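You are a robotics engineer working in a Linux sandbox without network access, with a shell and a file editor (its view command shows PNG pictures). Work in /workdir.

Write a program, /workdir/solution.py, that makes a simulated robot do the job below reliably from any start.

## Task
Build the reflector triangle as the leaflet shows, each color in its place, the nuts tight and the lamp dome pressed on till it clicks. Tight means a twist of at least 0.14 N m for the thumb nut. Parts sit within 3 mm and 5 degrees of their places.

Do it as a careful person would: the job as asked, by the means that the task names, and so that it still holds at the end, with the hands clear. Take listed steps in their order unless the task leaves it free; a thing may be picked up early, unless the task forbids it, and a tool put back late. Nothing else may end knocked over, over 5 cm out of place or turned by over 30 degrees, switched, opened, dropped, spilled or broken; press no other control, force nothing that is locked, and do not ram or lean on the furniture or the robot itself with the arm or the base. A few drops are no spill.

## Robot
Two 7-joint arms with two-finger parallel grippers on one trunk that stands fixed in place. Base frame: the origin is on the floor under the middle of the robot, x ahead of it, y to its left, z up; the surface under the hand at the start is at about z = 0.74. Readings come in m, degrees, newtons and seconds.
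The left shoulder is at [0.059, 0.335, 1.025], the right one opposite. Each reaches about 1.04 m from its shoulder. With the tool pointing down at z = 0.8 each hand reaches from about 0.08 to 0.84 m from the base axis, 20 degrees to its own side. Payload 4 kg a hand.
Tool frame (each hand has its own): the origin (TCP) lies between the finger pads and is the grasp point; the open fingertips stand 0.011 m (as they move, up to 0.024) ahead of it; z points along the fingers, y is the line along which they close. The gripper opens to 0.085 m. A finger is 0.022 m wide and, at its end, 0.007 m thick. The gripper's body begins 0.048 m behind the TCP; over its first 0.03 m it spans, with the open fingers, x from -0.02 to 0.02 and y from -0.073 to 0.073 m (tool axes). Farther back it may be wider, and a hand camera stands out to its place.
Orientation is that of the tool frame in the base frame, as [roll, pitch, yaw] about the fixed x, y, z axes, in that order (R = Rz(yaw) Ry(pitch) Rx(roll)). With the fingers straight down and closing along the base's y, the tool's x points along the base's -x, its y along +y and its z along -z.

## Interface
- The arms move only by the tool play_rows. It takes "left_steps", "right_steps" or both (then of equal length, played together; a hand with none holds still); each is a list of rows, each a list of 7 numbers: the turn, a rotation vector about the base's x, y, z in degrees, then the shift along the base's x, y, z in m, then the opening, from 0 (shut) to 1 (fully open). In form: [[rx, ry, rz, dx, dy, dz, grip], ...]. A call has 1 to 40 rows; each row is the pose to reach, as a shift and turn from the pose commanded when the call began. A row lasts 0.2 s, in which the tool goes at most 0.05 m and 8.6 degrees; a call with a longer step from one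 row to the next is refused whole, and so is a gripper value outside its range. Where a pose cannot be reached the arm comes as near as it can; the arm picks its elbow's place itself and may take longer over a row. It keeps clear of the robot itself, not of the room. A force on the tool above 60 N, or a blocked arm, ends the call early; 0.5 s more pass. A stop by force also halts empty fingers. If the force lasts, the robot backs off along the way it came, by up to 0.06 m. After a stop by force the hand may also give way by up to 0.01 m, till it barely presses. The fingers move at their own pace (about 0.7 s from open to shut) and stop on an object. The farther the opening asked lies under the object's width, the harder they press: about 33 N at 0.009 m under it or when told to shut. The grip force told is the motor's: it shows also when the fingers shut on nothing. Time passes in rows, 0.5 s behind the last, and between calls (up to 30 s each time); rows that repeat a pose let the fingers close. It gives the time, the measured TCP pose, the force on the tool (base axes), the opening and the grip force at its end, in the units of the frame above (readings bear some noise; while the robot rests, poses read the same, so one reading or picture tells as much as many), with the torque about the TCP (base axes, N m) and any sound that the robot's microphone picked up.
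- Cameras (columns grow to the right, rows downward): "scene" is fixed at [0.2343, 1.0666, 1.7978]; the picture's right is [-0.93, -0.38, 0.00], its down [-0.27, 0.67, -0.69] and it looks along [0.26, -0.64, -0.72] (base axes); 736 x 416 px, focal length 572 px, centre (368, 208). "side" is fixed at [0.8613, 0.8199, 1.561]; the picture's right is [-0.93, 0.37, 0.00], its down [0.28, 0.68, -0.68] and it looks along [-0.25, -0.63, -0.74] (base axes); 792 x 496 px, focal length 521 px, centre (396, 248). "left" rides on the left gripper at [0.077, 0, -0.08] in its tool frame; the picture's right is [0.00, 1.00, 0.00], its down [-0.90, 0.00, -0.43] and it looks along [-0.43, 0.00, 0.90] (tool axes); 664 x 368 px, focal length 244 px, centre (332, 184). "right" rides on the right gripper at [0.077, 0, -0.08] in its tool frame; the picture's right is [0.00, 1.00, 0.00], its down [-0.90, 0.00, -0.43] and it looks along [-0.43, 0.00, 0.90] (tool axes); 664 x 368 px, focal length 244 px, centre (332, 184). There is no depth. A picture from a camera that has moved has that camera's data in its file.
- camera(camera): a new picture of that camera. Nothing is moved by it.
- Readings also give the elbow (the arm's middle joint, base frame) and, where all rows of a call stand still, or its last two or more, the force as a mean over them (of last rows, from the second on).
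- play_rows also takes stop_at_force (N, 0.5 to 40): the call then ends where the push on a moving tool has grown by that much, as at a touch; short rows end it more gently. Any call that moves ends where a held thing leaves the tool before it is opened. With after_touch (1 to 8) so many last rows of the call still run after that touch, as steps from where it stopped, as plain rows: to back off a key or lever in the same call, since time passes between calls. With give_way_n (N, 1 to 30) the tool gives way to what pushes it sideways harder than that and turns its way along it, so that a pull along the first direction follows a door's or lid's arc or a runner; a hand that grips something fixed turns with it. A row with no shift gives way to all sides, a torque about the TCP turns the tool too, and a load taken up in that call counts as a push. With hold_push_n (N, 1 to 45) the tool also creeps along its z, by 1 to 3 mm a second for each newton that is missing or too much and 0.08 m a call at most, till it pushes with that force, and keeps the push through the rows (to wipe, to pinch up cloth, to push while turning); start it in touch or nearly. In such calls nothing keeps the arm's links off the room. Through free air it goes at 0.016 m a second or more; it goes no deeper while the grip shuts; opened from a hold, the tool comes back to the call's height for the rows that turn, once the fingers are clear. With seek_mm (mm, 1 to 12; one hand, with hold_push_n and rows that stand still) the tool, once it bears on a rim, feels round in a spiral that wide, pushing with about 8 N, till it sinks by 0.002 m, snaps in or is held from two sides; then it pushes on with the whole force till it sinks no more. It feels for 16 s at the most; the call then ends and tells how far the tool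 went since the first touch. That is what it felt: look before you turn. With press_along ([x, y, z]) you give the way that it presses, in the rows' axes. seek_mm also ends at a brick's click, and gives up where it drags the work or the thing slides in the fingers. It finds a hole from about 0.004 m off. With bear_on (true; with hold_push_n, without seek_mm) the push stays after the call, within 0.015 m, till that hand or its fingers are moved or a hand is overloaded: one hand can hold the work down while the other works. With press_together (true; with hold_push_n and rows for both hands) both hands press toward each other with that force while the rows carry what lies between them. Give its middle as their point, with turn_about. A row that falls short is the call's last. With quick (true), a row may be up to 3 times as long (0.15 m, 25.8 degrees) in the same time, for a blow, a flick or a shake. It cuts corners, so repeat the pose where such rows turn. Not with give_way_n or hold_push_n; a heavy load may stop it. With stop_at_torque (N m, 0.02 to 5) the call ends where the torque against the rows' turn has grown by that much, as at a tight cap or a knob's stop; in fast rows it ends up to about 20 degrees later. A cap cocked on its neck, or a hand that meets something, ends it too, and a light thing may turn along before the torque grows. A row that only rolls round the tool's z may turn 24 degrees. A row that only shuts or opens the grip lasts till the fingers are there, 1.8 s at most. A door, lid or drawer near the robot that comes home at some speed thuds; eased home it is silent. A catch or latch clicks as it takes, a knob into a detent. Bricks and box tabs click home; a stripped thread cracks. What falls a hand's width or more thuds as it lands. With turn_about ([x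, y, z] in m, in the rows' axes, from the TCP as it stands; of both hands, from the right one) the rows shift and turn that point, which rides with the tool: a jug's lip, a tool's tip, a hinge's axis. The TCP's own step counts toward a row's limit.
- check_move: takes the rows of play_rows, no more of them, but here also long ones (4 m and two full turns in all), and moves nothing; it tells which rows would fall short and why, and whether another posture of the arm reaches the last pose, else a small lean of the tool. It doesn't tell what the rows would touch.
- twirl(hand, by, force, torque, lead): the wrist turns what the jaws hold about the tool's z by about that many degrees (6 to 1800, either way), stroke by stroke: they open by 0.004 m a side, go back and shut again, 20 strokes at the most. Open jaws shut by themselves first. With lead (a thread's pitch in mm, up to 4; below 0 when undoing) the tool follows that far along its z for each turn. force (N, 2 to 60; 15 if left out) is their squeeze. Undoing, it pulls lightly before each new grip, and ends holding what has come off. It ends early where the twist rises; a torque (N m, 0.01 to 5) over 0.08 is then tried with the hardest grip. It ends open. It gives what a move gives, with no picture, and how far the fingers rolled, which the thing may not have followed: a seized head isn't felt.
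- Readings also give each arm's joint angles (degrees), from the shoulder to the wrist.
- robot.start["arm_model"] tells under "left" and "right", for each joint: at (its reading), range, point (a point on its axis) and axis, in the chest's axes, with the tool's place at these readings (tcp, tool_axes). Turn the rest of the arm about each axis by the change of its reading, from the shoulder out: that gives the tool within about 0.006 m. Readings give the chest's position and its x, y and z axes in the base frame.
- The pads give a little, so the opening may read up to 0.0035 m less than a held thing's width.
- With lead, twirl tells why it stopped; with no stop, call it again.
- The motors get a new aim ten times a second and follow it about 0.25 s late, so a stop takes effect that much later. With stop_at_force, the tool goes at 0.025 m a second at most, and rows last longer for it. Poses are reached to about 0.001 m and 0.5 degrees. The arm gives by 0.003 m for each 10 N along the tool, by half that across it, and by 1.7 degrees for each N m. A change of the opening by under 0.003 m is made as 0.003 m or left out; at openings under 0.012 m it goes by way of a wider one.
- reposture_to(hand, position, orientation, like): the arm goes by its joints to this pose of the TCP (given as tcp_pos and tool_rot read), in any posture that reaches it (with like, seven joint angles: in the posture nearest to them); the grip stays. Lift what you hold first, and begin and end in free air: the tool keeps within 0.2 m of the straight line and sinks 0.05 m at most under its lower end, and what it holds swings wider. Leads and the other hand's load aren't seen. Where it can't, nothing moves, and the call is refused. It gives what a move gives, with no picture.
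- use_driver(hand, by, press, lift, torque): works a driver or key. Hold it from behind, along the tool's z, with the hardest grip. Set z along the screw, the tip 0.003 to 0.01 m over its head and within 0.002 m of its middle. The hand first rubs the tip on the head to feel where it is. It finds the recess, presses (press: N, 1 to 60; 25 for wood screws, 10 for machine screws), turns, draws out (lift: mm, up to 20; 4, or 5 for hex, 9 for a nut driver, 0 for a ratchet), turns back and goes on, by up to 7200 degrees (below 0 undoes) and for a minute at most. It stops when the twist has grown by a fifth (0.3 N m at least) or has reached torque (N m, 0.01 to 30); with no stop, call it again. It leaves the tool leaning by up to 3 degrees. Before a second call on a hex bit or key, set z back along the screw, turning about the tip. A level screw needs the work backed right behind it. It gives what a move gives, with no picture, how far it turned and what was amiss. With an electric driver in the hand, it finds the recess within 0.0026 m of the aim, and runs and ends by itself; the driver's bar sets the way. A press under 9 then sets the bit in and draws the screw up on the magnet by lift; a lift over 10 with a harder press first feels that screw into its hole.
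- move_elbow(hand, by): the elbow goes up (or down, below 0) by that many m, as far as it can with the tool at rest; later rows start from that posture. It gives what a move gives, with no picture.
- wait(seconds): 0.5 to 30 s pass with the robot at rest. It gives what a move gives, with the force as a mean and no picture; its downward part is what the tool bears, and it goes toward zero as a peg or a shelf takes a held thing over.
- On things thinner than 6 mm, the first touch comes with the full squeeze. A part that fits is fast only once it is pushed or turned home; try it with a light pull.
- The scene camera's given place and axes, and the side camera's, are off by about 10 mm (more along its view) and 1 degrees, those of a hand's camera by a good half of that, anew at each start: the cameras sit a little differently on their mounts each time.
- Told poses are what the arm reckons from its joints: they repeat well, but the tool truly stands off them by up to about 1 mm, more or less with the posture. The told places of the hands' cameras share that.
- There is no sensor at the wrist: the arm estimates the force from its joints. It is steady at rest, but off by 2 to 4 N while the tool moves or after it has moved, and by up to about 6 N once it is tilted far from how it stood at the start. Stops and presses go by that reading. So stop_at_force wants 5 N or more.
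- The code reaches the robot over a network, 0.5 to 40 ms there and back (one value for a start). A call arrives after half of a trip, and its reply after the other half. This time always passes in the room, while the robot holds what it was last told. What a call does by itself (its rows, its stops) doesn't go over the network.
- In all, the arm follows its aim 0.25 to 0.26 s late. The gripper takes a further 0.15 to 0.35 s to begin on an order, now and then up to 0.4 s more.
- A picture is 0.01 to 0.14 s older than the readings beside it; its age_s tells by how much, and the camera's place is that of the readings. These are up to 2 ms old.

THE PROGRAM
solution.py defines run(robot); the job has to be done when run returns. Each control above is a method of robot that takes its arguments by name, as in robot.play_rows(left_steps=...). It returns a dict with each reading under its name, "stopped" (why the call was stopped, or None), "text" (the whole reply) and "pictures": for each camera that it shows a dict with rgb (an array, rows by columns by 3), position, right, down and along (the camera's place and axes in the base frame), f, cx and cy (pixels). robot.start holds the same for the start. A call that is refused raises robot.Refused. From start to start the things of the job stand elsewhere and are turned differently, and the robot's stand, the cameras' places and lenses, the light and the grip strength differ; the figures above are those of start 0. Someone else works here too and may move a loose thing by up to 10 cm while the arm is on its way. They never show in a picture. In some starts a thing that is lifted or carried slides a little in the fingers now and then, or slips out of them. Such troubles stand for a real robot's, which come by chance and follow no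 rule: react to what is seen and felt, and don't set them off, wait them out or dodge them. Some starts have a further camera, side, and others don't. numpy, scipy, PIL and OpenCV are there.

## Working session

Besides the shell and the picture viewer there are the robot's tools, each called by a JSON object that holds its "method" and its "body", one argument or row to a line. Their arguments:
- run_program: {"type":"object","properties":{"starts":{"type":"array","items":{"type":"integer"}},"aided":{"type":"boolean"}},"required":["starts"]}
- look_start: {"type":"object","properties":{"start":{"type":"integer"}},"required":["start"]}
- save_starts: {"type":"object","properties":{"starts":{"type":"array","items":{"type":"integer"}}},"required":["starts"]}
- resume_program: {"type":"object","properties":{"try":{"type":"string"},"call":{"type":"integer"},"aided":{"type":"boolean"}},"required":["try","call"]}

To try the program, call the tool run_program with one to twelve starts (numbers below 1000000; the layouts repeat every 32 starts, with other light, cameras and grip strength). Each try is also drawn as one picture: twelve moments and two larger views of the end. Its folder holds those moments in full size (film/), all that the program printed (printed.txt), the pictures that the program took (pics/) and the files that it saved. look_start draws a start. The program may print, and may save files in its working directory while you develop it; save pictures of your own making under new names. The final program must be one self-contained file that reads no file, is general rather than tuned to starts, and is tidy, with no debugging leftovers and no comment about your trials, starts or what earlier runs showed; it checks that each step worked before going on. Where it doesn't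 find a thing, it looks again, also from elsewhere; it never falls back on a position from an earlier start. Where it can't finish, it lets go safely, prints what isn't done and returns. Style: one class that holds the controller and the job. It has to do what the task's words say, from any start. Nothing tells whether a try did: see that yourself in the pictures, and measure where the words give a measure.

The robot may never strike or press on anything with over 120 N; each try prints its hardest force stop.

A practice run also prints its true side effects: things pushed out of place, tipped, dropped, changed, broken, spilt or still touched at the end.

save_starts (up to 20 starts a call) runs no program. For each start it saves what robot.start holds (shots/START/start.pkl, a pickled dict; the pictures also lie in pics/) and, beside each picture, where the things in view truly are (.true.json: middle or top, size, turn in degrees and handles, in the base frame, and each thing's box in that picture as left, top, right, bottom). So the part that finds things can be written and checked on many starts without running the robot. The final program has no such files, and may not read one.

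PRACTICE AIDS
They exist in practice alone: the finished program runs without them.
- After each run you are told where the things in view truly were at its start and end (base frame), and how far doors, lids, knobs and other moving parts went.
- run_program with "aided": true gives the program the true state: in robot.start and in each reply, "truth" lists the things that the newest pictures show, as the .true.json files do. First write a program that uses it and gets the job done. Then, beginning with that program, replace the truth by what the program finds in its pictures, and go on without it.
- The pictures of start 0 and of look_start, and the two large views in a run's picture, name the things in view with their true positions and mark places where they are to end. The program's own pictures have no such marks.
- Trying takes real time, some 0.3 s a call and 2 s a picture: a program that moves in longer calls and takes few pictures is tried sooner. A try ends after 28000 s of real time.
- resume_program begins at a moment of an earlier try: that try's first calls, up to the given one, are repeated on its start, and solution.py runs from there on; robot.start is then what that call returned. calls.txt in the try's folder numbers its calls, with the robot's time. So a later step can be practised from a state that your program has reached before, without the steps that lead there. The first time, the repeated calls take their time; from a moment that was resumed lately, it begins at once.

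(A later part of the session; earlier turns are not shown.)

```bash
cd /workdir; cat src/d.py
```

```text
# ---------------------------------------------------------------- the controller and the job

SIDE = {"left": 1, "right": -1}
OTHER = {"left": "right", "right": "left"}
# Where on the pads a part may be held, the best first: along x, towards the tips, and the opening to spare (mm).
PAD_SPOTS = [(0, 0, 14), (0, 0, 7), (0, 3, 7), (5, 2, 10), (-5, 2, 10), (8.5, 3, 10), (-8.5, 3, 10), (0, 6, 7)]
STROKE, STROKES = 172, 13
SURVEY = {"left": [(0.45, 0.5), (0.72, 0.48), (0.73, 0.15), (0.58, 0.0), (0.42, 0.1)],
          "right": [(0.58, -0.08), (0.76, -0.12), (0.72, -0.36), (0.55, -0.33), (0.4, -0.2)]}


class TriangleBuilder:
    """Drives both arms through the job, one hand at a time. A step that goes wrong raises RuntimeError;
    the robot then frees its hand, looks again and carries on from what it sees."""

    def __init__(self, robot):
        self.robot = robot
        self.now = robot.start
        chest, chest_axes = np.array(self.now["chest position"]), np.array(self.now["chest axes"])
        self.shoulder = {hand: chest + np.array([0.059, 0.335 * SIDE[hand], 0]) @ chest_axes for hand in SIDE}
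        self.hand = "left"
        self.opening = dict.fromkeys(SIDE, FULL_OPENING)
        self.mount, self.white, self.postured = {}, {}, set()
        self.plate = self.face = self.face_home = self.board = self.table = self.leaflet = None
        self.level = 0.754
        self.slots = make_slots()
        self.loose = []
        self.held = self.steadied = None
        self.clicked = self.upset = False
        self.failures = 0

    # ------------------------------------------------------------ moving

    def pose(self):
        axes = Rotation.from_euler("xyz", self.now[self.hand + "_tool_rot"], degrees=True).as_matrix()
        return np.array(self.now[self.hand + "_tcp_pos"]), axes

    def width(self):
        return self.now[self.hand + "_opening"]

    def wrist_twist(self, hand):
        return 180 - SIDE[hand] * self.now[hand + "_joint angles"][6]

    def twist(self, hand, position, axes, near=180.0):
        """The hand's turn about its own axis; 0 and 360, with the camera towards the shoulder, are its limits."""
        upright = swing(axes[:, 2], -UP) @ axes
        twist = bearing(-upright[:, 0]) - bearing(position - self.shoulder[hand])
        return near + (twist - near + 180) % 360 - 180

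    def reaches(self, hand, position, axes):
        """Whether the arm, with its elbow up, takes this pose with every joint well inside its range."""
        arm = position - WRIST * axes[:, 2] - self.shoulder[hand]
        length = norm(arm)
        if not 0.27 < norm(arm[:2]) <= length < 0.718 or SIDE[hand] * bearing(arm) < -68:
            return False
        along = (length ** 2 + FOREARM ** 2 - UPPER_ARM ** 2) / (2 * length * FOREARM)
        forearm = along * unit(arm) + np.sqrt(1 - along ** 2) * unit(np.cross(arm, np.cross(arm, UP)))
        twist = bearing(-forearm @ axes) % 360
        swivel = angle(unit(np.cross(forearm, axes[:, 2])), unit(np.cross(UP, arm)))
        return (norm(arm[:2]) - FOREARM * norm(forearm[:2]) > 0.07 and 18 < angle(forearm, axes[:, 2]) < 106
                and swivel < 105 and 22 < twist < 338 and abs(twist - self.twist(hand, position, axes)) < 90)

    def row(self, turned=(0, 0, 0), shift=(0, 0, 0)):
        return [*map(float, turned), *map(float, shift), float(self.opening[self.hand] / FULL_OPENING)]

    def note(self, reply):
        self.now = reply
        sounds = reply["text"].partition("heard:")[2]
        self.clicked |= "snap" in sounds or "click" in sounds

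    def wait(self):
        self.note(self.robot.wait(seconds=0.5))

    def play(self, rows, **options):
        """Plays the rows. Returns whether they ended at a force that was asked for."""
        self.note(self.robot.play_rows(**{self.hand + "_steps": rows}, **options))
        stopped = self.now["stopped"]
        if stopped and "asked" not in self.now["text"]:
            raise RuntimeError(f"the {self.hand} arm stopped: {stopped}")
        return bool(stopped)

    def go(self, *poses):
        """Moves through the poses in straight lines, turning the way round that the wrist allows."""
        def state(position, axes, near=180.0):
            yaw = self.twist(self.hand, position, axes, near) + bearing(position - self.shoulder[self.hand])
            return np.r_[position, turn_vector(swing(-UP, axes[:, 2])), yaw]

        states = [state(*self.pose(), self.wrist_twist(self.hand))]
        for pose in poses:
            change = state(*pose) - states[-1]
            count = int(max(norm(change[:3]) / (0.025 if self.held else 0.04), norm(change[3:]) / 7.5)) + 1
            states += list(np.linspace(states[-1], state(*pose), count + 1)[1:])
        path = [(s[:3], turn(s[3:6]) @ tool_axes(s[6])) for s in states]
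        for first in range(0, len(path) - 1, 22):
            position, axes = path[first]
            self.play([self.row(turn_vector(a @ axes.T), p - position) for p, a in path[first + 1:first + 23]])
        position, axes = self.pose()
        if norm(position - path[-1][0]) > 0.008 or norm(turn_vector(axes @ path[-1][1].T)) > 4:
            raise RuntimeError(f"the {self.hand} arm fell short of its aim")

    def shift(self, by, step=0.015, **options):
        count = min(int(norm(by) / step) + 1, 40)
        return self.play([self.row(shift=by * (i + 1) / count) for i in range(count)], **options)

    def creep(self, by, force=7):
        """A slow shift. Returns whether it ended early at a touch."""
        return self.shift(by, 0.003, stop_at_force=force)

    def steer(self, point, aim, within):
        """Brings a point that rides with the tool over its aim, making up for the joints' friction."""
        for _ in range(4):
            position, axes = self.pose()
            miss = aim - position - axes @ point
            if norm(miss[:2]) < within and abs(miss[2]) < MM or self.creep(miss, 8):
                return

    def roll(self, degrees):
        count = int(abs(degrees) / 23.6) + 1
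        self.play([self.row(UP * degrees * (i + 1) / count) for i in range(count)])

    def grip(self, opening):
        self.opening[self.hand] = min(opening, FULL_OPENING)
        self.play([self.row()])

    def release(self):
        """Opens a little and backs away."""
        self.held = None
        self.grip(self.width() + 0.008)
        self.shift(-0.02 * self.pose()[1][:, 2])
        self.rise()

    def clear_height(self, axes=None):
        """The height of the TCP from which the hand and what it holds pass over everything."""
        leaning = norm((self.pose()[1] if axes is None else axes)[:2, 2])
        return self.level + 0.04 + 0.025 * leaning ** 3 + (norm(self.held.origin) if self.held else 0.025)

    def rise(self):
        missing = self.clear_height() - self.pose()[0][2]
        if missing > 0.004:
            self.shift(UP * missing)

    def travel(self, position, axes):
        """Goes to a pose by a way that is over the parts and clear of the leaflet."""
        self.rise()
        start, over = self.pose(), at_height(position, max(position[2], self.clear_height(axes)))
        way = []
        if self.leaflet is not None and norm(start[0] - over) + norm(start[1][:, 0] - axes[:, 0]) / 10 > 0.03:
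            for p, a in (start, (over, axes)):
                limit = self.leaflet[0] + (p[2] - self.leaflet[2]) * LEAFLET_SLOPE[0] - 0.08
                way += [(np.r_[limit, p[1:]], a)] if p[0] > limit else []
        self.go(*way, (over, axes), (position, axes))

    def park(self):
        self.mend_posture()
        self.travel(self.shoulder[self.hand] + [0.38, 0.16 * SIDE[self.hand], -0.08], tool_axes(100.0 * SIDE[self.hand]))

    def mend_posture(self):
        """Takes an arm that has wound itself up, or has not worked yet, to the posture with its elbow up."""
        joints = np.array(self.now[self.hand + "_joint angles"])
        if self.hand in self.postured:
            if min(joints[[1, 5]]) > 0 and max(abs(joints[[0, 2, 4]])) < 120:
                return
            self.shift(UP * 0.1)
        self.postured.add(self.hand)
        self.note(self.robot.reposture_to(hand=self.hand, position=(self.shoulder[self.hand] + [0.42, 0, 0]).tolist(),
                                          orientation=[180, 0, -100 * SIDE[self.hand]],
                                          like=[0, 20, 0, 90, 0, 70, 100]))

    def use(self, hand):
        if hand != self.hand:
            self.park()
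            self.hand = hand
        self.mend_posture()

    # ------------------------------------------------------------ what lies where

    def is_covered(self):
        return any(slot.filled for slot in self.slots if slot.kind == "face")

    def place(self, slot):
        return thing(slot.kind, self.plate.origin + self.plate.axes @ slot.offset, self.plate.axes)

    def fitted(self):
        return [self.place(slot) for slot in self.slots if slot.filled]

    def plates(self):
        return [self.plate] + ([self.face] if self.face else [])

    def in_hand(self):
        position, axes = self.pose()
        return thing(self.held.kind, position + axes @ self.held.origin, axes @ self.held.axes)

    def hold(self, body):
        position, axes = self.pose()
        self.held = thing(body.kind, (body.origin - position) @ axes, axes.T @ body.axes)
        self.held.support = body.support

    def ground(self, points):
        """The height of the table, board, plate or leaflet under each point."""
        on_board = ((points >= self.board[0]) & (points <= self.board[1]))[..., :2].all(-1)
        heights = [self.board[0, 2] - BOARD_THICKNESS * ~on_board,
                   (beyond(self.plate, points) < 0) * (self.level + (FACE_HEIGHT if self.is_covered() else MM))]
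        if self.face:
            over = dot(points - self.face.origin, self.face.axes[:, 2])
            heights.append((beyond(self.face, points) < 0) * (points[..., 2] - over))
        behind = points - self.leaflet
        rise = np.minimum((behind[..., 0] + 0.002) * LEAFLET_SLOPE[2] / LEAFLET_SLOPE[0], 0.26)
        return np.max(heights + [(abs(behind[..., 1]) < LEAFLET_HALF[1]) * (self.leaflet[2] + rise)], axis=0)

    def obstacles(self, but=None):
        """Points on the edges of everything that a hand has to keep off."""
        bodies = self.plates() + self.fitted() + [part for part in self.loose if part.score > 0.35 and part is not but]
        corners = box_corners(self.board[None])[0, [0, 2, 6, 4, 0]]
        edges = [np.linspace(a, b, int(norm(b - a) / 0.004)) for a, b in zip(corners, corners[1:])]
        edges += [self.leaflet + side * LEAFLET_HALF + np.linspace(0 * UP, 0.3 * LEAFLET_SLOPE, 70) for side in (-1, 1)]
        return np.vstack([surface(body) for body in bodies] + edges)

    def room(self, position, axes, opening, points):
        """The least distance from the hand to the points; 0 if it would touch them or the ground."""
        boxes = hand_boxes(opening)
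        corners = position + box_corners(boxes) @ axes.T
        if (corners[..., 2] - self.ground(corners)).min() < MM:
            return 0.0
        local = (points[norm(points - position - 0.08 * -axes[:, 2]) < 0.16] - position) @ axes
        gaps = abs(local[:, None] - boxes.mean(1)) - np.ptp(boxes, axis=1) / 2
        return norm(np.maximum(gaps, 0)).min(initial=0.1)

    # ------------------------------------------------------------ looking

    def look(self):
        self.wait()
        picture = self.robot.camera(camera=self.hand)["pictures"][self.hand]
        view = make_view(picture, self.mount.get(self.hand, np.zeros(7)))
        position, axes = self.pose()
        for corners in box_corners(gripper_boxes(self.width())):
            hide(view, position + corners @ axes.T)
        if self.hand not in self.white:
            self.white[self.hand] = table_white(view)
        add_evidence(view, self.white[self.hand])
        return view

    def look_at(self, point, offset, like):
        """Takes a picture with the point at this offset in the tool frame, from the free and reachable
        orientation that is nearest to `like`."""
        outward = heading(bearing(point - self.shoulder[self.hand]) - 90)
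        options = [like] + [turn(lean * outward) @ tool_axes(yaw) for yaw in range(0, 360, 15) for lean in range(0, 50, 7)]
        points = None if self.board is None else self.obstacles()
        for axes in sorted(options, key=lambda axes: -np.trace(axes @ like.T)):
            position = point - axes @ offset
            if (position[2] > point[2] + 0.05 and self.reaches(self.hand, position, axes)
                    and (points is None or self.room(position - 0.015 * UP, axes, FULL_OPENING, points) > 0.004)):
                self.travel(position, axes)
                return self.look()
        raise RuntimeError(f"the {self.hand} camera cannot get to {point.round(2)}")

    def look_down(self, x, y, distance=0.3):
        point = np.array([x, y, self.level])
        twist = np.clip(self.wrist_twist(self.hand), 30, 330) if distance < 0.25 else 30 * SIDE[self.hand]
        return self.look_at(point, CAMERA + distance * unit(np.array([-0.2, 0, 1])),
                            tool_axes(bearing(point - self.shoulder[self.hand]) + twist))

    def calibrate(self, hand):
        """Finds the back plate and, from views all round it, how the hand's camera sits on its mount."""
        self.use(hand)
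        x, y = ((0.58, 0.2), (0.55, 0.0), (0.55, 0.35))[self.failures % 3]
        view = self.look_down(x, y - 0.15 * (hand == "right"), 0.34)
        plate = fit([view], search_plate([view], "back", self.level), (20, 20, 20, 2, 2, 5), (8, 4, 2))
        if plate.support < 0.5:
            raise RuntimeError(f"the {hand} camera does not see the back plate")
        plate = thing("back", plate.origin, turn(UP * bearing(plate.axes[:, 0])))
        outward = bearing(plate.origin - self.shoulder[hand])
        views = [view] + [self.look_at(plate.origin, [0.035, sideways, 0.13], tool_axes(outward + twist * SIDE[hand], lean))
                          for twist, lean, sideways in ((40, 25, 0.0), (90, 0, 0.04), (140, -30, -0.04),
                                                        (200, 0, 0.0), (230, -35, 0.04), (290, 15, -0.04))]
        mount, plate, agreement = calibrate_mount(views, plate)
        if agreement < 0.5:
            raise RuntimeError(f"the {hand} camera's views of the back plate disagree")
        self.mount[hand], self.plate, self.level = mount, plate, plate.origin[2]

    def track_plate(self, view, wide=False):
        """Finds the back plate, or the face plate on it, afresh. Returns whether it was found."""
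        kind, lift = ("fitted face", FACE_HEIGHT) if self.is_covered() else ("back", 0.0)
        guess = thing(kind, at_height(self.plate.origin, self.level + lift), turn(UP * bearing(self.plate.axes[:, 0])))
        if wide:
            guess = fit([view], search_plate([view], kind, self.level + lift), (8, 8, 1, 0, 0, 4), (8, 4))
            thirds = round(bearing(self.plate.axes[:, 0] @ guess.axes) / 120)
            guess.axes = guess.axes @ turn(UP * 120 * thirds)
        view = SimpleNamespace(**{**vars(view), "free": view.free.copy()})
        for part in self.fitted() + ([self.in_hand()] if self.held else []):
            if part.kind in PARTS:
                hide(view, surface(part))
        found = fit([view], guess, (4, 4, 0.6, 0.2, 0.2, 2), (9, 4, 2, 1.5))
        if found.support > 0.5:
            self.plate = thing("back", found.origin - lift * found.axes[:, 2], found.axes)
        return found.support > 0.5

    def find_plate(self):
        for distance, wide in ((0.22, False), (0.36, True)):
            view = self.look_down(*self.plate.origin[:2], distance)
            if self.track_plate(view, wide):
                return view
        raise RuntimeError("the back plate is not to be seen")

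    def update(self, view):
        """Brings the list of loose parts in line with a picture. Their scores say how sure each one is."""
        def allowed(points):
            behind = (points[..., 0] > self.leaflet[0]) & (abs(points[..., 1] - self.leaflet[1]) < LEAFLET_HALF[1])
            return ~behind & ((points > [0.25, self.table[0], 0]) & (points < [0.92, self.table[1], 2])).all(-1)

        found = detect(view, self.ground, allowed)
        self.loose = [part for part in self.loose if norm(part.origin - view.position) > 0.25
                      or not in_sight(view, surface(part)).all() or any(overlap(part, other) for other in found)]
        wanted = {slot.kind for slot in self.slots if not slot.filled}
        known = self.fitted() + ([self.in_hand()] if self.held else [])
        for part in found:
            if part.kind in ("white", "nut") and beyond(self.plate, middle(part)) < 0:
                part.score -= 0.2  # Empty seats look much like these.
            if self.face and beyond(self.face, middle(part)) < 0:
                part.score -= 0.4  # So do the face plate's holes and collar.
            rivals = [other for other in self.loose if overlap(part, other)]
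            if (part.kind in wanted and part.score > 0.15
                    and all(other.score < part.score + (0.2 if other.kind == part.kind else 0.05) for other in rivals)
                    and all(norm(middle(part) - middle(body)) > 0.012 for body in known if body.kind in PARTS)):
                part.score = max(other.score for other in rivals + [part] if other.kind == part.kind)
                self.loose = [other for other in self.loose if not overlap(part, other)] + [part]

    def survey(self):
        """Looks over the whole table; after a failure, from other places than before."""
        views = []
        aside = 0.04 * heading(100.0 * self.failures)[:2] * (self.failures > 0)
        for hand in (self.hand, OTHER[self.hand]):
            self.use(hand)
            self.opening[hand] = FULL_OPENING
            views += [self.look_down(*(spot + aside)) for spot in SURVEY[hand]]
        if not self.is_covered():
            face = fit(views, search_plate(views, "face", self.level + 0.006), (6, 6, 6, 4, 4, 4), (6, 3, 2, 1.5))
            self.face = face if face.support > 0.3 else self.face
            if not self.face:
                raise RuntimeError("the face plate is not to be seen")
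            self.face_home = self.face_home or self.face
        if self.board is None:
            self.board = find_board(views, self.plate)
            self.table, self.leaflet = find_table(views, self.board), find_leaflet(views, self.board)
        for view in views:
            self.update(view)
```

```bash
cd /workdir; cat src/a.py; cat src/dev.py; cat tools/build.py
```

```text
"""Builds the reflector triangle.

The order is the leaflet's: white, red and yellow reflectors, flasher, face plate, thumb nuts, lamp dome.
Everything is located with the hand cameras, which are first calibrated on the back plate.
Lengths are in metres and angles in degrees; the pose of a round part is its foot and its axis.
"""
from itertools import product
from types import SimpleNamespace

import cv2
import numpy as np
from scipy import ndimage
from scipy.optimize import least_squares
from scipy.spatial import cKDTree
from scipy.spatial.transform import Rotation

UP = np.array([0.0, 0.0, 1.0])
MM = 0.001


# ---------------------------------------------------------------- geometry

def norm(v):
    return np.linalg.norm(v, axis=-1)


def unit(v):
    return v / (norm(v)[..., None] + 1e-12)


def dot(a, b):
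    return (a * b).sum(-1)


def heading(degrees):
    a = np.radians(degrees)
    return np.stack([np.cos(a), np.sin(a), 0 * a], -1)


def bearing(v):
    return np.degrees(np.arctan2(v[1], v[0]))


def angle(a, b):
    return np.degrees(np.arccos(np.clip(dot(a, b), -1, 1)))


def turn(vector):
    return cv2.Rodrigues(np.radians(np.array(vector, float)))[0]


def turn_vector(matrix):
    return Rotation.from_matrix(matrix).as_rotvec(degrees=True)


def swing(a, b):
    """The least turn that takes direction a to direction b."""
    return turn(unit(np.cross(a, b)) * angle(a, b))


def tool_axes(yaw, lean=0.0):
    """Fingers down. At yaw 0 the camera is on the robot's side; a positive lean lowers the camera."""
    return turn(UP * yaw) @ turn([0, -lean, 0]) @ np.diag([-1.0, 1.0, -1.0])


def at_height(point, z):
    return np.array([point[0], point[1], z])


def grid(*axes):
    return np.stack(np.meshgrid(*axes, indexing="ij"), -1)


# ---------------------------------------------------------------- the gripper

FULL_OPENING = 0.085
UPPER_ARM, FOREARM, WRIST = 0.42, 0.314, 0.31
LEAN_LIMITS = (-80, 45)
PADS = 0.018
CAMERA = np.array([0.077, 0.0, -0.08])
CAMERA_AND_WRIST = MM * np.array([[[40, -45, -120], [100, 45, -68]], [[-34, -45, -105], [40, 45, -78]],
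                                  [[-40, -45, -140], [40, 45, -105]], [[-48, -48, -360], [48, 48, -140]]])


def fingertip(opening):
    """How far the fingertips stand ahead of the TCP."""
    return np.sqrt(0.057 ** 2 - (opening / 2 - 0.006) ** 2) - 0.033


def gripper_boxes(opening):
    """The fingers, knuckles and palm as boxes (two opposite corners each) in the tool frame."""
    finger = MM * np.array([[[-11, 0, -38], [11, 7, 0]],
                            [[-7.5, 7, -40], [7.5, 14.5, -6]],
                            [[-19, -1, -60], [19, 20, -42]],
                            [[-19, -6, -80], [19, 34, -50]]]) + [0, opening / 2, fingertip(opening)]
    palm = MM * np.array([[[-20, -45, -78], [20, 45, -48]]])
    return np.concatenate([finger, finger * [1, -1, 1], palm])


def hand_boxes(opening):
    return np.concatenate([gripper_boxes(opening), CAMERA_AND_WRIST])


def box_corners(boxes):
    return np.where(grid([0, 1], [0, 1], [0, 1]).reshape(8, 3), boxes[:, :1], boxes[:, 1:])


# ---------------------------------------------------------------- the kit

def round_part(width, hold, *sections):
    """A turned part: its width between the pads, the height at which it is held, and its convex sections
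    from the foot up, each a colour and a profile of (radius, height). All in millimetres."""
    sections = [(colour, MM * np.array(profile)) for colour, profile in sections]
    profile = np.vstack([profile for _, profile in sections])
    return SimpleNamespace(width=width * MM, hold=hold * MM, sections=sections, profile=profile,
                           radius=profile[:, 0].max(), height=profile[:, 1].max())


def reflector(colour):
    return round_part(29.2, 10.5, ("grey", [(18, 0), (18, 4)]), (colour, [(15.1, 4), (14.2, 14.8), (8.5, 17), (0, 18)]))


PARTS = {
    "white": reflector("pale"),
    "red": reflector("red"),
    "yellow": reflector("yellow"),
    "flasher": round_part(30.8, 11, ("green", [(20, 0), (20, 4)]), ("green", [(15.6, 4), (15.6, 14.7), (0, 18)])),
    "nut": round_part(22, 10, ("dark", [(6, 0), (6, 6.5)]), ("dark", [(11, 6.5), (11, 15.5)])),
    "dome": round_part(48.8, 7, ("red", [(23.6, 0), (23.9, 7.5), (23.4, 12.6), (21.5, 16.1), (18.5, 18.7),
                                         (14.3, 20.5), (0, 22.2)])),
}

CORNERS = 0.1155 * heading(np.array([0.0, 120.0, 240.0, 0.0]))
SEATS = np.array([CORNERS[k] + (CORNERS[k + 1] - CORNERS[k]) * i / 4 for k in range(3) for i in range(4)])
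SEAT_COLOURS = ["white", "red", "yellow", "red"] * 3
STUDS = 0.048 * heading(np.array([0.0, 120.0, 240.0]))
BORDER = 0.025


def plate_shape(thickness, colour, contrast, hole_radius=0.0):
    """A triangular plate: points of its top face's edges with their outward normals. The contrast weighs
    red, green and blue so that the plate is darker than what lies around it."""
    points, normals = [], []
    for k in range(3):
        bend = heading(120 * k + np.linspace(-55, 55, 16))
        side = np.tile(heading(120.0 * k + 60), (44, 1))
        points += [CORNERS[k] + BORDER * bend, np.linspace(CORNERS[k], CORNERS[k + 1], 44) + BORDER * side]
        normals += [bend, side]
    if hole_radius:
        ring = heading(np.arange(0.0, 360, 20))
        points += [seat + hole_radius * ring for seat in SEATS]
        normals += [-ring] * len(SEATS)
    return SimpleNamespace(points=np.vstack(points), normals=np.vstack(normals), thickness=thickness,
                           colour=colour, contrast=np.float32(contrast))


PLATES = {
    "back": plate_shape(0.005, "dark", [0.4, 0.5, 0.1]),
    "face": plate_shape(0.003, "orange", [-1, 0.5, 0.5], hole_radius=0.0164),
    "fitted face": plate_shape(0.003, "orange", [-1, 0.5, 0.5]),
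}
COLLAR = round_part(42.8, 9, ("orange", [(21, 0), (21, 14)]))
FACE_HEIGHT = 0.009


def make_slots():
    """Where each part goes, from the back plate's top and in the leaflet's order. A part sinks by `depth`
    into its place if it is no more than `play` off."""
    table = [(kind, seat, 4, 1.2) for kind in ("white", "red", "yellow")
             for seat, colour in zip(SEATS, SEAT_COLOURS) if colour == kind]
    table += [("flasher", 0 * UP, 4, 1.0), ("face", FACE_HEIGHT * UP, 20, 0.6)]
    table += [("nut", stud + 0.015 * UP, 9, 0.7) for stud in STUDS] + [("dome", 0.016 * UP, 6.7, 0.5)]
    return [SimpleNamespace(kind=kind, offset=offset, depth=depth * MM, play=play * MM, filled=False,
                            fast=kind not in ("nut", "dome")) for kind, offset, depth, play in table]


def run(robot):
    import sys,time,pickle,traceback,base64,zlib
    out=sys.stdout;sys.stdout=open('log.txt','w',buffering=1)
    np.set_printoptions(precision=4,suppress=True,linewidth=200)
    rec=[];snaps=[];t0=time.time();G=globals();troubles=[]
    def mm(v):return (np.array(v)*1000).round(1).tolist()
    def ds(p):return f'{p.kind}{p.origin.round(4).tolist()} t{tilt(p):.1f} sc{p.score:.2f} su{p.support:.2f}'
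    of=G['fit']
    def lfit(views,body,slack,reaches=(3,2,1.5)):
        r=of(views,body,slack,reaches);c=sys._getframe(1).f_code.co_name
        if c=='check_hold':rec[views[-1].n].setdefault('fits',[]).append((c,vars(body).copy(),vars(r).copy()))
        elif c!='measure':
            print(f'    fit[{c}] #{views[-1].n}',ds(r),'moved',mm(r.origin-body.origin),f'yaw {bearing(r.axes[:,0]):.2f}' if r.kind in PLATES else f'score {score(views,r):.2f} tool {mm((r.origin-body.origin)@b.pose()[1])}')
            rec[views[-1].n].setdefault('fits',[]).append((c,vars(body).copy(),vars(r).copy()))
        return r
    G['fit']=lfit
    om=G['measure']
    def lmeasure(views,part,ground):
        r=om(views,part,ground);print(f'    measure #{views[-1].n}',ds(r),'moved',mm(r.origin-part.origin),[round(float(score([v],r)),2) for v in views])
        rec[views[-1].n].setdefault('fits',[]).append(('measure',vars(part).copy(),vars(r).copy()));return r
    G['measure']=lmeasure
    class D(TriangleBuilder):
        def look(s):
            v=super().look();v.n=len(rec);h=s.hand
            tag='/'.join(f.name for f in traceback.extract_stack()[-5:-1] if f.name not in('look_at','look_down','<listcomp>','next_step','build','run'))
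            rec.append(dict(tag=tag,hand=h,told=v.told,centre=v.centre,pose=s.pose(),opening=s.width(),clock=s.now['clock'],held=s.held and vars(s.held).copy()))
            print(f'  look #{v.n}',tag,h,s.now['clock'],s.pose()[0],'q',np.round(s.now[h+'_joint angles']).astype(int).tolist());return v
        def note(s,r):
            super().note(r);t=r['text']
            if 'heard' in t:print('    HEARD',t.partition('heard')[2].split('\n')[0],r['clock'])
            if 'out of reach' in t or (r['stopped'] and 'as much as was' not in t):print('    TEXT',repr(r['stopped']),t[:300].replace('\n',' | '),s.pose()[0],r[s.hand+'_joint angles'])
        def creep(s,by,force=7):
            r=super().creep(by,force);f=sys._getframe(1)
            if f.f_code.co_name=='feel_in':print('    probe',f.f_locals['slot'].kind,force,r,'at',mm(s.in_hand().origin-f.f_locals['place']),'tool',mm(((s.in_hand().origin-f.f_locals['place'])*[1,1,0])@s.pose()[1])[:2],'w',s.width(),s.now[s.hand+'_ft_force'])
            elif r:print('    touch in',f.f_code.co_name,s.pose()[0],s.now[s.hand+'_ft_force'])
            return r
        def shift(s,by,step=0.015,**o):
            r=super().shift(by,step,**o)
            if sys._getframe(1).f_code.co_name=='press_dome':print('    press',s.pose()[0],s.now['left_ft_force'])
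            return r
        def plan(s,part,slots):
            g=super().plan(part,slots);print('    plan',g.hand,'lean %.0f twist %.0f'%(angle(-g.pose[1][:,2],part.axes[:,2]),s.twist(g.hand,*g.pose)),'open',round(g.opening,4),'h',mm((g.pose[0]-part.origin)[2]),g.slot and (mm(g.slot.offset),round(s.twist(g.hand,*g.end))));return g
        def check_hold(s,view):
            a=s.held
            try:super().check_hold(view)
            finally:print(f'    CHECK #{view.n}',a.kind,'tool',mm(s.held.origin-a.origin),f't{tilt(s.in_hand()):.1f}','su',[round(float(f[2]['support']),2) for f in rec[view.n]['fits']])
        def hold(s,body):
            super().hold(body);print('    hold',mm(s.held.origin),'w',s.width(),s.now[s.hand+'_grip_force'])
        def roll(s,d):
            s.t0=s.now['left_torque'][2];super().roll(d)
            if d<0:s.msg=f"{s.now['clock']} {s.pose()[0]} {s.now['left_tool_rot']} T0 {s.t0} T {s.now['left_torque'][2]} F {s.now['left_ft_force']} {s.now['right_ft_force']} {s.width()} {s.now['left_grip_force']}"
        def stroke(s,d):
            r=super().stroke(d);print('    stroke',d,round(r,3),s.msg);return r
        def calibrate(s,h):
            super().calibrate(h);print('CAL',h,s.mount[h],ds(s.plate))
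        def survey(s):
            super().survey();print('SURVEY',s.board.round(3).tolist(),s.leaflet,s.table)
            for p in sorted(s.loose,key=lambda p:(p.kind,-p.score)):print('    ',ds(p))
        def recover(s):
            print('RECOVER',s.now['clock'])
            try:super().recover()
            except (RuntimeError,robot.Refused) as e:troubles.append(f"{s.now['clock']:.0f}s R:{e}"[:90]);raise
        def next_step(s):
            empty=[x.kind for x in s.slots if not x.filled]
            print('STEP',s.now['clock'],f'real {time.time()-t0:.0f}',empty[:1],len(empty),'loose',' '.join(sorted(f'{p.kind[0]}{p.score*10:.0f}' for p in s.loose)))
            snaps.append((s.now['clock'],pickle.dumps({k:v for k,v in vars(s).items() if k not in('robot','now') and not callable(v)})));save()
            if empty[:1]==[STOP] or len(troubles)>MAXT or time.time()-t0>CAP or len(snaps)>48:return False
            try:return super().next_step()
            except (RuntimeError,robot.Refused) as e:troubles.append(f"{s.now['clock']:.0f}s {e}"[:90]);raise
    def save():pickle.dump(dict(rec=rec,mount=b.mount,white=b.white,snaps=snaps),open('rec.pkl','wb'))
    b=D(robot)
    if STATE:vars(b).update(pickle.loads(zlib.decompress(base64.b64decode(STATE))))
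    try:
        if HOOK:HOOK(b)
        b.build()
    except Exception: traceback.print_exc(file=sys.stdout);traceback.print_exc(file=out)
    save();print('filled',sum(x.filled for x in b.slots),'fast',sum(x.fast for x in b.slots)-14,'clock',b.now['clock'],f'real {time.time()-t0:.0f}',troubles,file=out)
# usage: build.py final | build.py dev STOP [MAXT] [rundir clock] ; HOOK from env HOOK=file
import sys,pickle,base64,zlib,os
src=''.join(open(f'/workdir/src/{n}.py').read() for n in 'abcde')
if sys.argv[1]=='dev':
    st=None
    if len(sys.argv)>4:
        D=pickle.load(open(sys.argv[4]+'/rec.pkl','rb'));c,s=min(D['snaps'],key=lambda x:abs(x[0]-float(sys.argv[5])));st=base64.b64encode(zlib.compress(s))
        print(c,[l.strip() for l in open(sys.argv[4]+'/calls.txt') if abs(float(l.split()[1])-c)<0.3])
    src+=f'\nSTOP={sys.argv[2]!r};MAXT={sys.argv[3] if len(sys.argv)>3 else 8};STATE={st!r};CAP={os.environ.get("CAP",4200)};HOOK=None\n'+(open(os.environ['HOOK']).read() if 'HOOK' in os.environ else '')+open('/workdir/src/dev.py').read()
open('/workdir/solution.py','w').write(src);compile(src,'s','exec')
```

```bash
cd /workdir; cat tmp/s7.py; cat tools/off.py; cat tools/brief.py; cat tools/ed.py; cat src/c.py
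```

```text
exec(open('/workdir/tools/off.py').read());exec(open('src/d.py').read()+open('src/e.py').read())
class F(TriangleBuilder):
    def pose(s):return s.P
    def width(s):return s.W
    def travel(s,p,a):s.P=(p,a)
    def creep(s,b):s.P=(s.P[0]-0.012*UP,s.P[1])
    def grip(s,o):pass
    def release(s):pass
rng=np.random.default_rng(0)
for d,cl,kind,T in (('81',670,'nut',(180,90,52)),('64',150,'red',(180,109)),('67',560,'nut',(180,90,52)),('87',300,'flasher',(180,)),('87',600,'dome',(180,))):
  D=pickle.load(open(f'runs/018_start{d}/rec.pkl','rb'))
  for t in T:
   for k in range(5):
    b=F(SimpleNamespace(start=pickle.load(open('shots/0/start.pkl','rb'))));vars(b).update(vars(state(D,cl)))
    while 1:
        c=np.r_[rng.uniform([.42,-.2],[.75,.5]),0.75]
        if norm((b.obstacles()-c)[:,:2]).min()>0.03 and b.ground(c)<.752:break
    ax=turn(t*heading(rng.uniform(0,360)))@UP
    p=thing(kind,at_height(c,b.ground(c)-lowest(kind,ax)),swing(UP,unit(ax+[1e-6,0,0])));t0=time.time();o=f'{d} {kind} {t} {c[:2].round(2)} '
    try:
        g=b.plan(p,[s for s in b.slots if s.kind==kind and not s.filled]);b.hand=g.hand;b.P=g.pose;b.W=2*PARTS[kind].radius;b.hold(p)
        o+=f'{g.hand[0]} lean {bearing(-b.held.axes[[2,0],2]):.0f} world {angle(-g.pose[1][:,2],UP):.0f} y{g.pose[1][2,1]:.2f} spot {((b.held.origin+b.held.axes[:,2]*PARTS[kind].hold)*1e3).round(1)[[0,2]]} '
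        if g.slot:o+='direct'
        else:b.put_down();q=b.loose[-1];o+=f'-> t{tilt(q):.0f} at {q.origin[:2].round(2)} fall {1e3*(q.origin[2]+lowest(kind,q.axes[:,2])-b.ground(q.origin)):.0f}'
    except RuntimeError as e:o+=str(e)
    print(o,f'{time.time()-t0:.1f}s')
import pickle,glob,time,sys,os,json
exec(''.join(open('/workdir/src/'+n+'.py').read() for n in 'abc' if os.path.exists('/workdir/src/'+n+'.py')))
np.set_printoptions(precision=4,suppress=True,linewidth=200)
def views(d,tags=None,hand=None,ev=True,idx=None):
    D=pickle.load(open(d+'/rec.pkl','rb'));out=[]
    for i,r in enumerate(D['rec']):
        if (tags and r['tag'] not in tags) or (hand and r['hand']!=hand) or (idx is not None and i not in idx):continue
        v=SimpleNamespace(**r);v.i=i;v.rgb=np.float32(v.rgb);remount(v,D['mount'][v.hand]);v.white=D['white'][v.hand]
        if ev:add_evidence(v,v.white)
        else:v.image=v.rgb/np.float32(v.white)
        out.append(v)
    return out,D
def bgr(v,gam=0.8): return (255*np.clip(v.rgb/v.white.max()/1.45,0,1)**gam).astype(np.uint8)[...,::-1].copy()
def crop(v,c,half,size,gam=0.7):
    sc=size/2/half;c=np.array(c);X,Y=np.meshgrid(np.arange(size)/sc-half+c[0],np.arange(size)/sc-half+c[1])
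    return sample(bgr(v,gam),np.stack([X,Y],-1),cv2.INTER_CUBIC),(lambda uv:((uv-c+half)*sc))
def dots(im,uv,col=(0,255,0),r=0.8):
    for p in uv:
        if abs(p).max()<9000:cv2.circle(im,(int(p[0]*16),int(p[1]*16)),int(r*16),col,-1,cv2.LINE_AA,4)
def show(v,b,size=200,txt='',draw=True):
    P,n=outline(v,b);uv=project(v,P);c=(uv.max(0)+uv.min(0))/2;im,m=crop(v,c,np.ptp(uv,axis=0).max()*0.68,size)
    if draw:dots(im,m(uv))
    cv2.putText(im,txt,(2,11),0,0.4,(255,255,0),1);return im
def sheet(ims,cols,f='/workdir/tmp/m.png'):
    ims=list(ims)+[ims[0]*0]*(-len(ims)%cols);cv2.imwrite(f,np.vstack([np.hstack(ims[i:i+cols]) for i in range(0,len(ims),cols)]))
def classes(v):
    pal=np.array([(0,0,255),(0,128,255),(0,255,255),(0,255,0),(255,255,255),(140,140,140),(120,0,60)],np.uint8)
    e=v.evidence[8:];return pal[e.argmax(0)]*(e.max(0)>0)[...,None]
from PIL import Image
def rviews(d,idx=None,tag=None,ev=True):
    D=pickle.load(open(d+'/rec.pkl','rb'));out=[]
    F=sorted([f for f in glob.glob(d+'/pics/*.png') if not os.path.basename(f).startswith('000_')],key=lambda f:int(os.path.basename(f).split('_')[0]))
    F=F[len(F)-len(D['rec']):] if len(F)>len(D['rec']) else F
    for i,r in enumerate(D['rec']):
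        if (idx is not None and i not in idx) or (tag and tag not in r['tag']) or i>=len(F):continue
        v=SimpleNamespace(**r);v.i=v.n=i;v.file=F[i];v.rgb=np.float32(Image.open(F[i]).convert('RGB'));remount(v,D['mount'].get(v.hand,np.zeros(7)));v.white=D['white'][v.hand]
        v.free=np.zeros(v.rgb.shape[:2],np.uint8);v.free[3:-3,3:-3]=1
        for c in box_corners(gripper_boxes(v.opening)):hide(v,v.pose[0]+c@v.pose[1].T)
        if ev:add_evidence(v,v.white)
        else:v.image=v.rgb/np.float32(v.white)
        v.fits=[(c,SimpleNamespace(**a),SimpleNamespace(**b)) for c,a,b in r.get('fits',[])]
        out.append(v)
    return out,D
def state(D,clock):
    return SimpleNamespace(**pickle.loads(min(D['snaps'],key=lambda x:abs(x[0]-clock))[1]))
# brief.py rundir [t0 t1] : one line per step
import sys,re
t0,t1=(float(sys.argv[2]),float(sys.argv[3])) if len(sys.argv)>2 else (0,1e9)
for st in ('\n'+open(sys.argv[1]+'/log.txt').read()).split('\nSTEP')[1:]:
    ls=st.split('\n');t=float(ls[0].split()[0])
    if not t0<=t<=t1:continue
    o=f'{t:.0f} {ls[0].split()[3][2:-2]}:';n=0
    for l in ls[1:]:
        m=re.search(r'measure #(\d+) \w+\[(.*?)\] t(\S+) sc(\S+) su(\S+)',l)
        if m:o+=f" #{m[1]}({','.join('%.0f'%(float(x)*1e3) for x in m[2].split(','))} t{float(m[3]):.0f} {m[4][1:]}/{m[5]})"
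        elif l.startswith('    plan'):w=l.split();o+=f" [{w[1][0]} lean{w[3]} tw{w[5]} {'stage' if w[-1]=='None' else 'direct'}]"
        elif 'CHECK' in l:o+=' CHECK'+re.search(r'\[.*?\]',l)[0].replace(' ','')
        elif 'probe' in l:o+=' p'
        elif 'HEARD' in l:o+=' HEARD'+l.split('HEARD')[1][:8]
        elif 'TEXT' in l:o+=' TEXT'+l[9:70]
        elif 'touch' in l:o+=' touch:'+l.split()[2]
        elif 'stroke' in l:o+=f' {l.split()[1]}:{float(l.split()[2])*100:.0f}'
        elif l.startswith(('INVERT','SURVEY')):o+=' '+l[:6]
        elif l.startswith('Looking'):o+=' !'+l[19:60]
    print(o)
def rep(f,*pairs):
    p='/workdir/src/'+f+'.py';s=open(p).read()
    for a,b in zip(pairs[::2],pairs[1::2]):
        assert s.count(a)==1,(s.count(a),a);s=s.replace(a,b)
    open(p,'w').write(s)
def between(f,start,end,new):
    p='/workdir/src/'+f+'.py';s=open(p).read();assert s.count(start)==1,start;i=s.index(start);j=s.index(end,i+1)
    open(p,'w').write(s[:i]+new+s[j:])


# ---------------------------------------------------------------- finding round parts

def spread_axes():
    """Directions all round, the first one up and the last one down."""
    rings = [(0, 1), (12, 6), (24, 12), (40, 12), (60, 16), (80, 20), (95, 20), (115, 18), (135, 12), (158, 8), (180, 1)]
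    return np.array([turn(slant * heading(360.0 * i / count)) @ UP for slant, count in rings for i in range(count)])


ALL_AXES = spread_axes()


def middle(part):
    return part.origin + part.axes[:, 2] * PARTS[part.kind].height / 2


def posed(kind, centre, axis):
    return thing(kind, centre - axis * PARTS[kind].height / 2, swing(UP, unit(axis + [1e-6, 0, 0])))


def scan(view, kind, centres, axes, span, stride=2):
    """Slides a part, in each of many poses, up to `span` pixels over the picture. Returns for each pose
    its best score, from -1 to 1, and the pixel at which its centre then lies."""
    centres, axes = np.broadcast_arrays(np.atleast_2d(centres), np.atleast_2d(axes))
    layers = part_outlines(view, kind, centres - axes * PARTS[kind].height / 2, axes, 24)
    edge_count = sum(layer.edge_shown.sum(1, keepdims=True) for layer in layers)
    inner_count = sum(layer.inner_shown.sum(1, keepdims=True) for layer in layers)
    probes = []
    for layer in layers:
        direction = np.round(np.arctan2(layer.normals[..., 1], layer.normals[..., 0]) * EDGE_DIRECTIONS / np.pi)
        colour = np.full(direction.shape, EDGE_DIRECTIONS + COLOURS.index(layer.colour))
        probes += [(layer.pixels, direction % EDGE_DIRECTIONS, 0.5 * layer.edge_shown / edge_count),
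                   (layer.inner, colour, 0.35 * layer.inner_shown / inner_count),
                   (layer.pixels + 2.5 * layer.normals, colour, -0.15 * layer.edge_shown / edge_count)]
    pixels, maps, weights = (np.concatenate(column, 1) for column in zip(*probes))
    pixels, (_, height, width) = np.int32(np.round(pixels)), view.evidence.shape
    steps = np.arange(-span, span + 1, stride, dtype=np.int32)[:, None]
    columns = np.clip(pixels[:, None, :, 0] + steps, 0, width - 1)
    rows = (np.clip(pixels[:, None, :, 1] + steps, 0, height - 1) + np.int32(maps)[:, None] * height) * width
    values = view.evidence.take(columns[:, :, None] + rows[:, None]).reshape(len(axes), len(steps) ** 2, -1)
    scores = (values @ np.float32(weights)[..., None])[..., 0]
    return scores.max(1), project(view, centres) + grid(steps[:, 0], steps[:, 0]).reshape(-1, 2)[scores.argmax(1)]


def score(views, part):
    return np.mean([scan(view, part.kind, middle(part), part.axes[:, 2], 2, 1)[0] for view in views])


def on_level(view, pixels, z):
    ray = rays(view, pixels)
    return view.position + ray * (z - view.position[2]) / np.minimum(ray[..., 2:], -0.05)


def detect(view, ground, allowed):
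    """All round parts in a picture, roughly. `ground` gives the height under a point and `allowed` whether
    parts are looked for there."""
    height, width = view.free.shape
    spots = on_level(view, grid(np.arange(12, width, 24), np.arange(12, height, 24)).reshape(-1, 2), 0.758)
    spots = spots[in_sight(view, spots) & allowed(spots) & (norm(spots - view.position) < 0.5)]
    candidates = []
    for kind in PARTS if len(spots) else ():
        for axis in (UP, -UP) if kind in ("white", "flasher") else (UP,):
            scores, pixels = scan(view, kind, spots, axis, 12)
            for best in np.argsort(-scores)[:min(24, (scores > 0).sum())]:
                centre = on_level(view, pixels[best], 0.758)
                z = ground(centre) + PARTS[kind].height / 2
                turned, places = scan(view, kind, on_level(view, pixels[best], z), ALL_AXES, 8)
                likely = np.r_[0, np.argsort(-turned)[:8]]
                turned, places = scan(view, kind, on_level(view, places[likely], z), ALL_AXES[likely], 2, 1)
                pick = (turned - 0.08 * (1 - ALL_AXES[likely, 2]) ** 0.3).argmax()
                part = posed(kind, on_level(view, places[pick], z), ALL_AXES[likely[pick]])
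                part.score = turned[pick]
                candidates.append(part)
    parts = []
    for part in sorted(candidates, key=lambda part: -part.score):
        if part.score > 0.25 and allowed(middle(part)) and not any(overlap(part, other) for other in parts):
            parts.append(part)
    return parts


def overlap(a, b):
    return norm((middle(a) - middle(b))[:2]) < 0.7 * (PARTS[a.kind].radius + PARTS[b.kind].radius)


def lowest(kind, axis):
    """The height of a part's lowest point over its foot."""
    radii, heights = PARTS[kind].profile.T
    return (heights * axis[2] - radii * norm(axis[:2])).min()


def measure(views, part, ground):
    """The exact pose of a part from two or more pictures, however it lies."""
    scans = [scan(view, part.kind, middle(part), ALL_AXES, 22) for view in views]
    options = []
    for index in [0, -1, *np.argsort(-sum(scores for scores, _ in scans))[:10]]:
        sights = [unit(rays(view, pixels[index])) for view, (_, pixels) in zip(views, scans)]
        across = [np.eye(3) - np.outer(sight, sight) for sight in sights]
        centre = np.linalg.solve(sum(across) + 0.003 * np.eye(3),
                                 sum(a @ view.position for a, view in zip(across, views)) + 0.003 * middle(part))
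        guess = posed(part.kind, centre, ALL_AXES[index])
        level = len(options) < 2
        found = fit(views, guess, (3, 3, 3, 0, 0, 0) if level else (3, 3, 3, 10, 10, 10))
        under = ground(surface(found))
        gap = found.origin[2] + lowest(part.kind, found.axes[:, 2]) - (ground(middle(found)) if level else under.min())
        found.score = score(views, found) - 20 * max(-gap - 0.003, 0)
        resting = level and abs(gap) < 0.003
        if resting:
            sight = unit(middle(found) - views[-1].position)
            found.origin = found.origin - 0.9 * gap * sight * sight[2]
        unpropped = not level and abs(tilt(found) - 90) > 55 and np.ptp(under) < 0.002
        bonus = 0.05 * resting + 0.03 * (level and index == 0) - 0.15 * unpropped
        options.append((found.score + 0.3 * found.support + bonus, found))
    return max(options, key=lambda option: option[0])[1]
```

```bash
cd /workdir; python3 tools/brief.py runs/021_start101 200 900 | cut -c1-330 | tail -12; python3 tools/brief.py runs/021_start103 200 900 | cut -c1-330 | tail -10; grep SURVEY runs/021_start10[13]/log.txt; ls runs/021_start101 runs/021_start101/film; cat runs/021_start101/printed.txt | cut -c1-600
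```

```text
392 red: #68(820,-99,750 t27 .81/0.96) !e is no room to grasp the red part.
414 red: #72(820,-99,749 t27 .81/0.97) !e is no room to grasp the red part.
434 red: #76(820,-99,750 t26 .73/0.96) !e is no room to grasp the red part.
454 red: #80(821,-100,748 t26 .74/0.93) !e is no room to grasp the red part.
474 red: #84(820,-99,749 t27 .77/0.94) !e is no room to grasp the red part.
493 red: #88(820,-99,749 t26 .71/0.96) !e is no room to grasp the red part.
512 red: #92(820,-99,749 t27 .76/0.93) !e is no room to grasp the red part.
530 red: #96(820,-99,749 t27 .73/0.94) !e is no room to grasp the red part.
550 red: #100(820,-99,750 t26 .72/0.96) !e is no room to grasp the red part.
570 red: #104(820,-99,748 t27 .71/0.94) !e is no room to grasp the red part.
589 red: #108(820,-99,749 t27 .77/0.94) !e is no room to grasp the red part.
609 red:
410 red: #73(820,-198,748 t28 .78/0.91) !e is no room to grasp the red part.
428 red: #77(820,-198,748 t27 .81/0.96) !e is no room to grasp the red part.
446 red: #81(820,-198,747 t27 .78/0.93) !e is no room to grasp the red part.
464 red: #85(820,-198,748 t28 .72/0.94) !e is no room to grasp the red part.
482 red: #89(820,-197,748 t26 .80/0.94) !e is no room to grasp the red part.
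500 red: #93(820,-198,747 t27 .80/0.89) !e is no room to grasp the red part.
519 red: #97(820,-198,748 t27 .77/0.90) !e is no room to grasp the red part.
537 red: #101(820,-198,748 t27 .80/0.94) !e is no room to grasp the red part.
555 red: #105(820,-198,748 t26 .80/0.90) !e is no room to grasp the red part.
574 red:
runs/021_start101/log.txt:SURVEY [[0.497, -0.189, 0.749], [0.815, 0.629, 0.749]] [0.823  0.203  0.7401] (np.float64(-0.4199999999999997), np.float64(0.8600000000000014))
runs/021_start103/log.txt:SURVEY [[0.497, -0.339, 0.749], [0.815, 0.481, 0.749]] [0.823  0.057  0.7398] (np.float64(-0.5759999999999998), np.float64(0.7080000000000013))
runs/021_start101:
calls.txt
film
film.png
log.txt
pics
printed.txt
rec.pkl
solution.py

runs/021_start101/film:
00_0s.png
01_26s.png
02_52s.png
03_90s.png
04_126s.png
05_159s.png
06_199s.png
07_250s.png
08_311s.png
09_406s.png
10_504s.png
11_614s.png
filled 8 fast 0 clock 614.3 real 988 ['402s there is no room to grasp the red part', '423s there is no room to grasp the red part', '443s there is no room to grasp the red part', '464s there is no room to grasp the red part', '482s there is no room to grasp the red part', '501s there is no room to grasp the red part', '520s there is no room to grasp the red part', '538s there is no room to grasp the red part', '558s there is no room to grasp the red part', '578s there is no room to grasp the red part', '598s there is no room to grasp the red part']
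```

```bash
cd /workdir; cat tools/summ2.py; python3 tools/summ2.py 5 7 | cut -c1-250; ls shots/5/pics
```

```text
import json,glob,sys,pickle
for s in sys.argv[1:]:
    th={}
    for f in glob.glob(f'shots/{s}/pics/*.true.json'):
        for t in json.load(open(f))['things']:
            th[(t['name'],tuple(t['centre']))]=t
    d=pickle.load(open(f'shots/{s}/start.pkl','rb'))
    o=f'{s} n={len(th)} side={"side" in d["pictures"]} '
    for k in sorted(th):
        t=th[k]
        if 'reflector' not in k[0]: o+=f"{k[0][:5]}{t['centre']} y{t['yaw']:.0f} t{t['tilt']} "
    r=[t for k,t in th.items() if 'reflector' in k[0]]
    o+=f"tilts {[t['tilt'] for t in r if t['tilt']]} x {min(t['centre'][0] for t in r)}-{max(t['centre'][0] for t in r)} y {min(t['centre'][1] for t in r)} {max(t['centre'][1] for t in r)} ch{d['chest position']}"
    print(o)
5 n=16 side=True back [0.656, 0.22, 0.764] y-90 t0 flash[0.792, 0.428, 0.758] y95 t0 orang[0.597, 0.534, 0.765] y-19 t0 thumb[0.741, 0.027, 0.757] y0 t0 tilts [26, 28] x 0.459-0.823 y -0.22 0.048 ch[0.0, -0.0, 1.0248]
7 n=16 side=True back [0.656, 0.07, 0.764] y-90 t0 flash[0.762, 0.205, 0.758] y-90 t0 orang[0.656, 0.34, 0.765] y-90 t0 thumb[0.748, -0.142, 0.757] y-44 t0 tilts [28] x 0.482-0.823 y -0.405 -0.102 ch[0.0, 0.0002, 1.0248]
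000_left.json
000_left.png
000_left.true.json
000_right.json
000_right.png
000_right.true.json
000_scene.json
000_scene.png
000_scene.true.json
000_side.json
000_side.png
000_side.true.json
```

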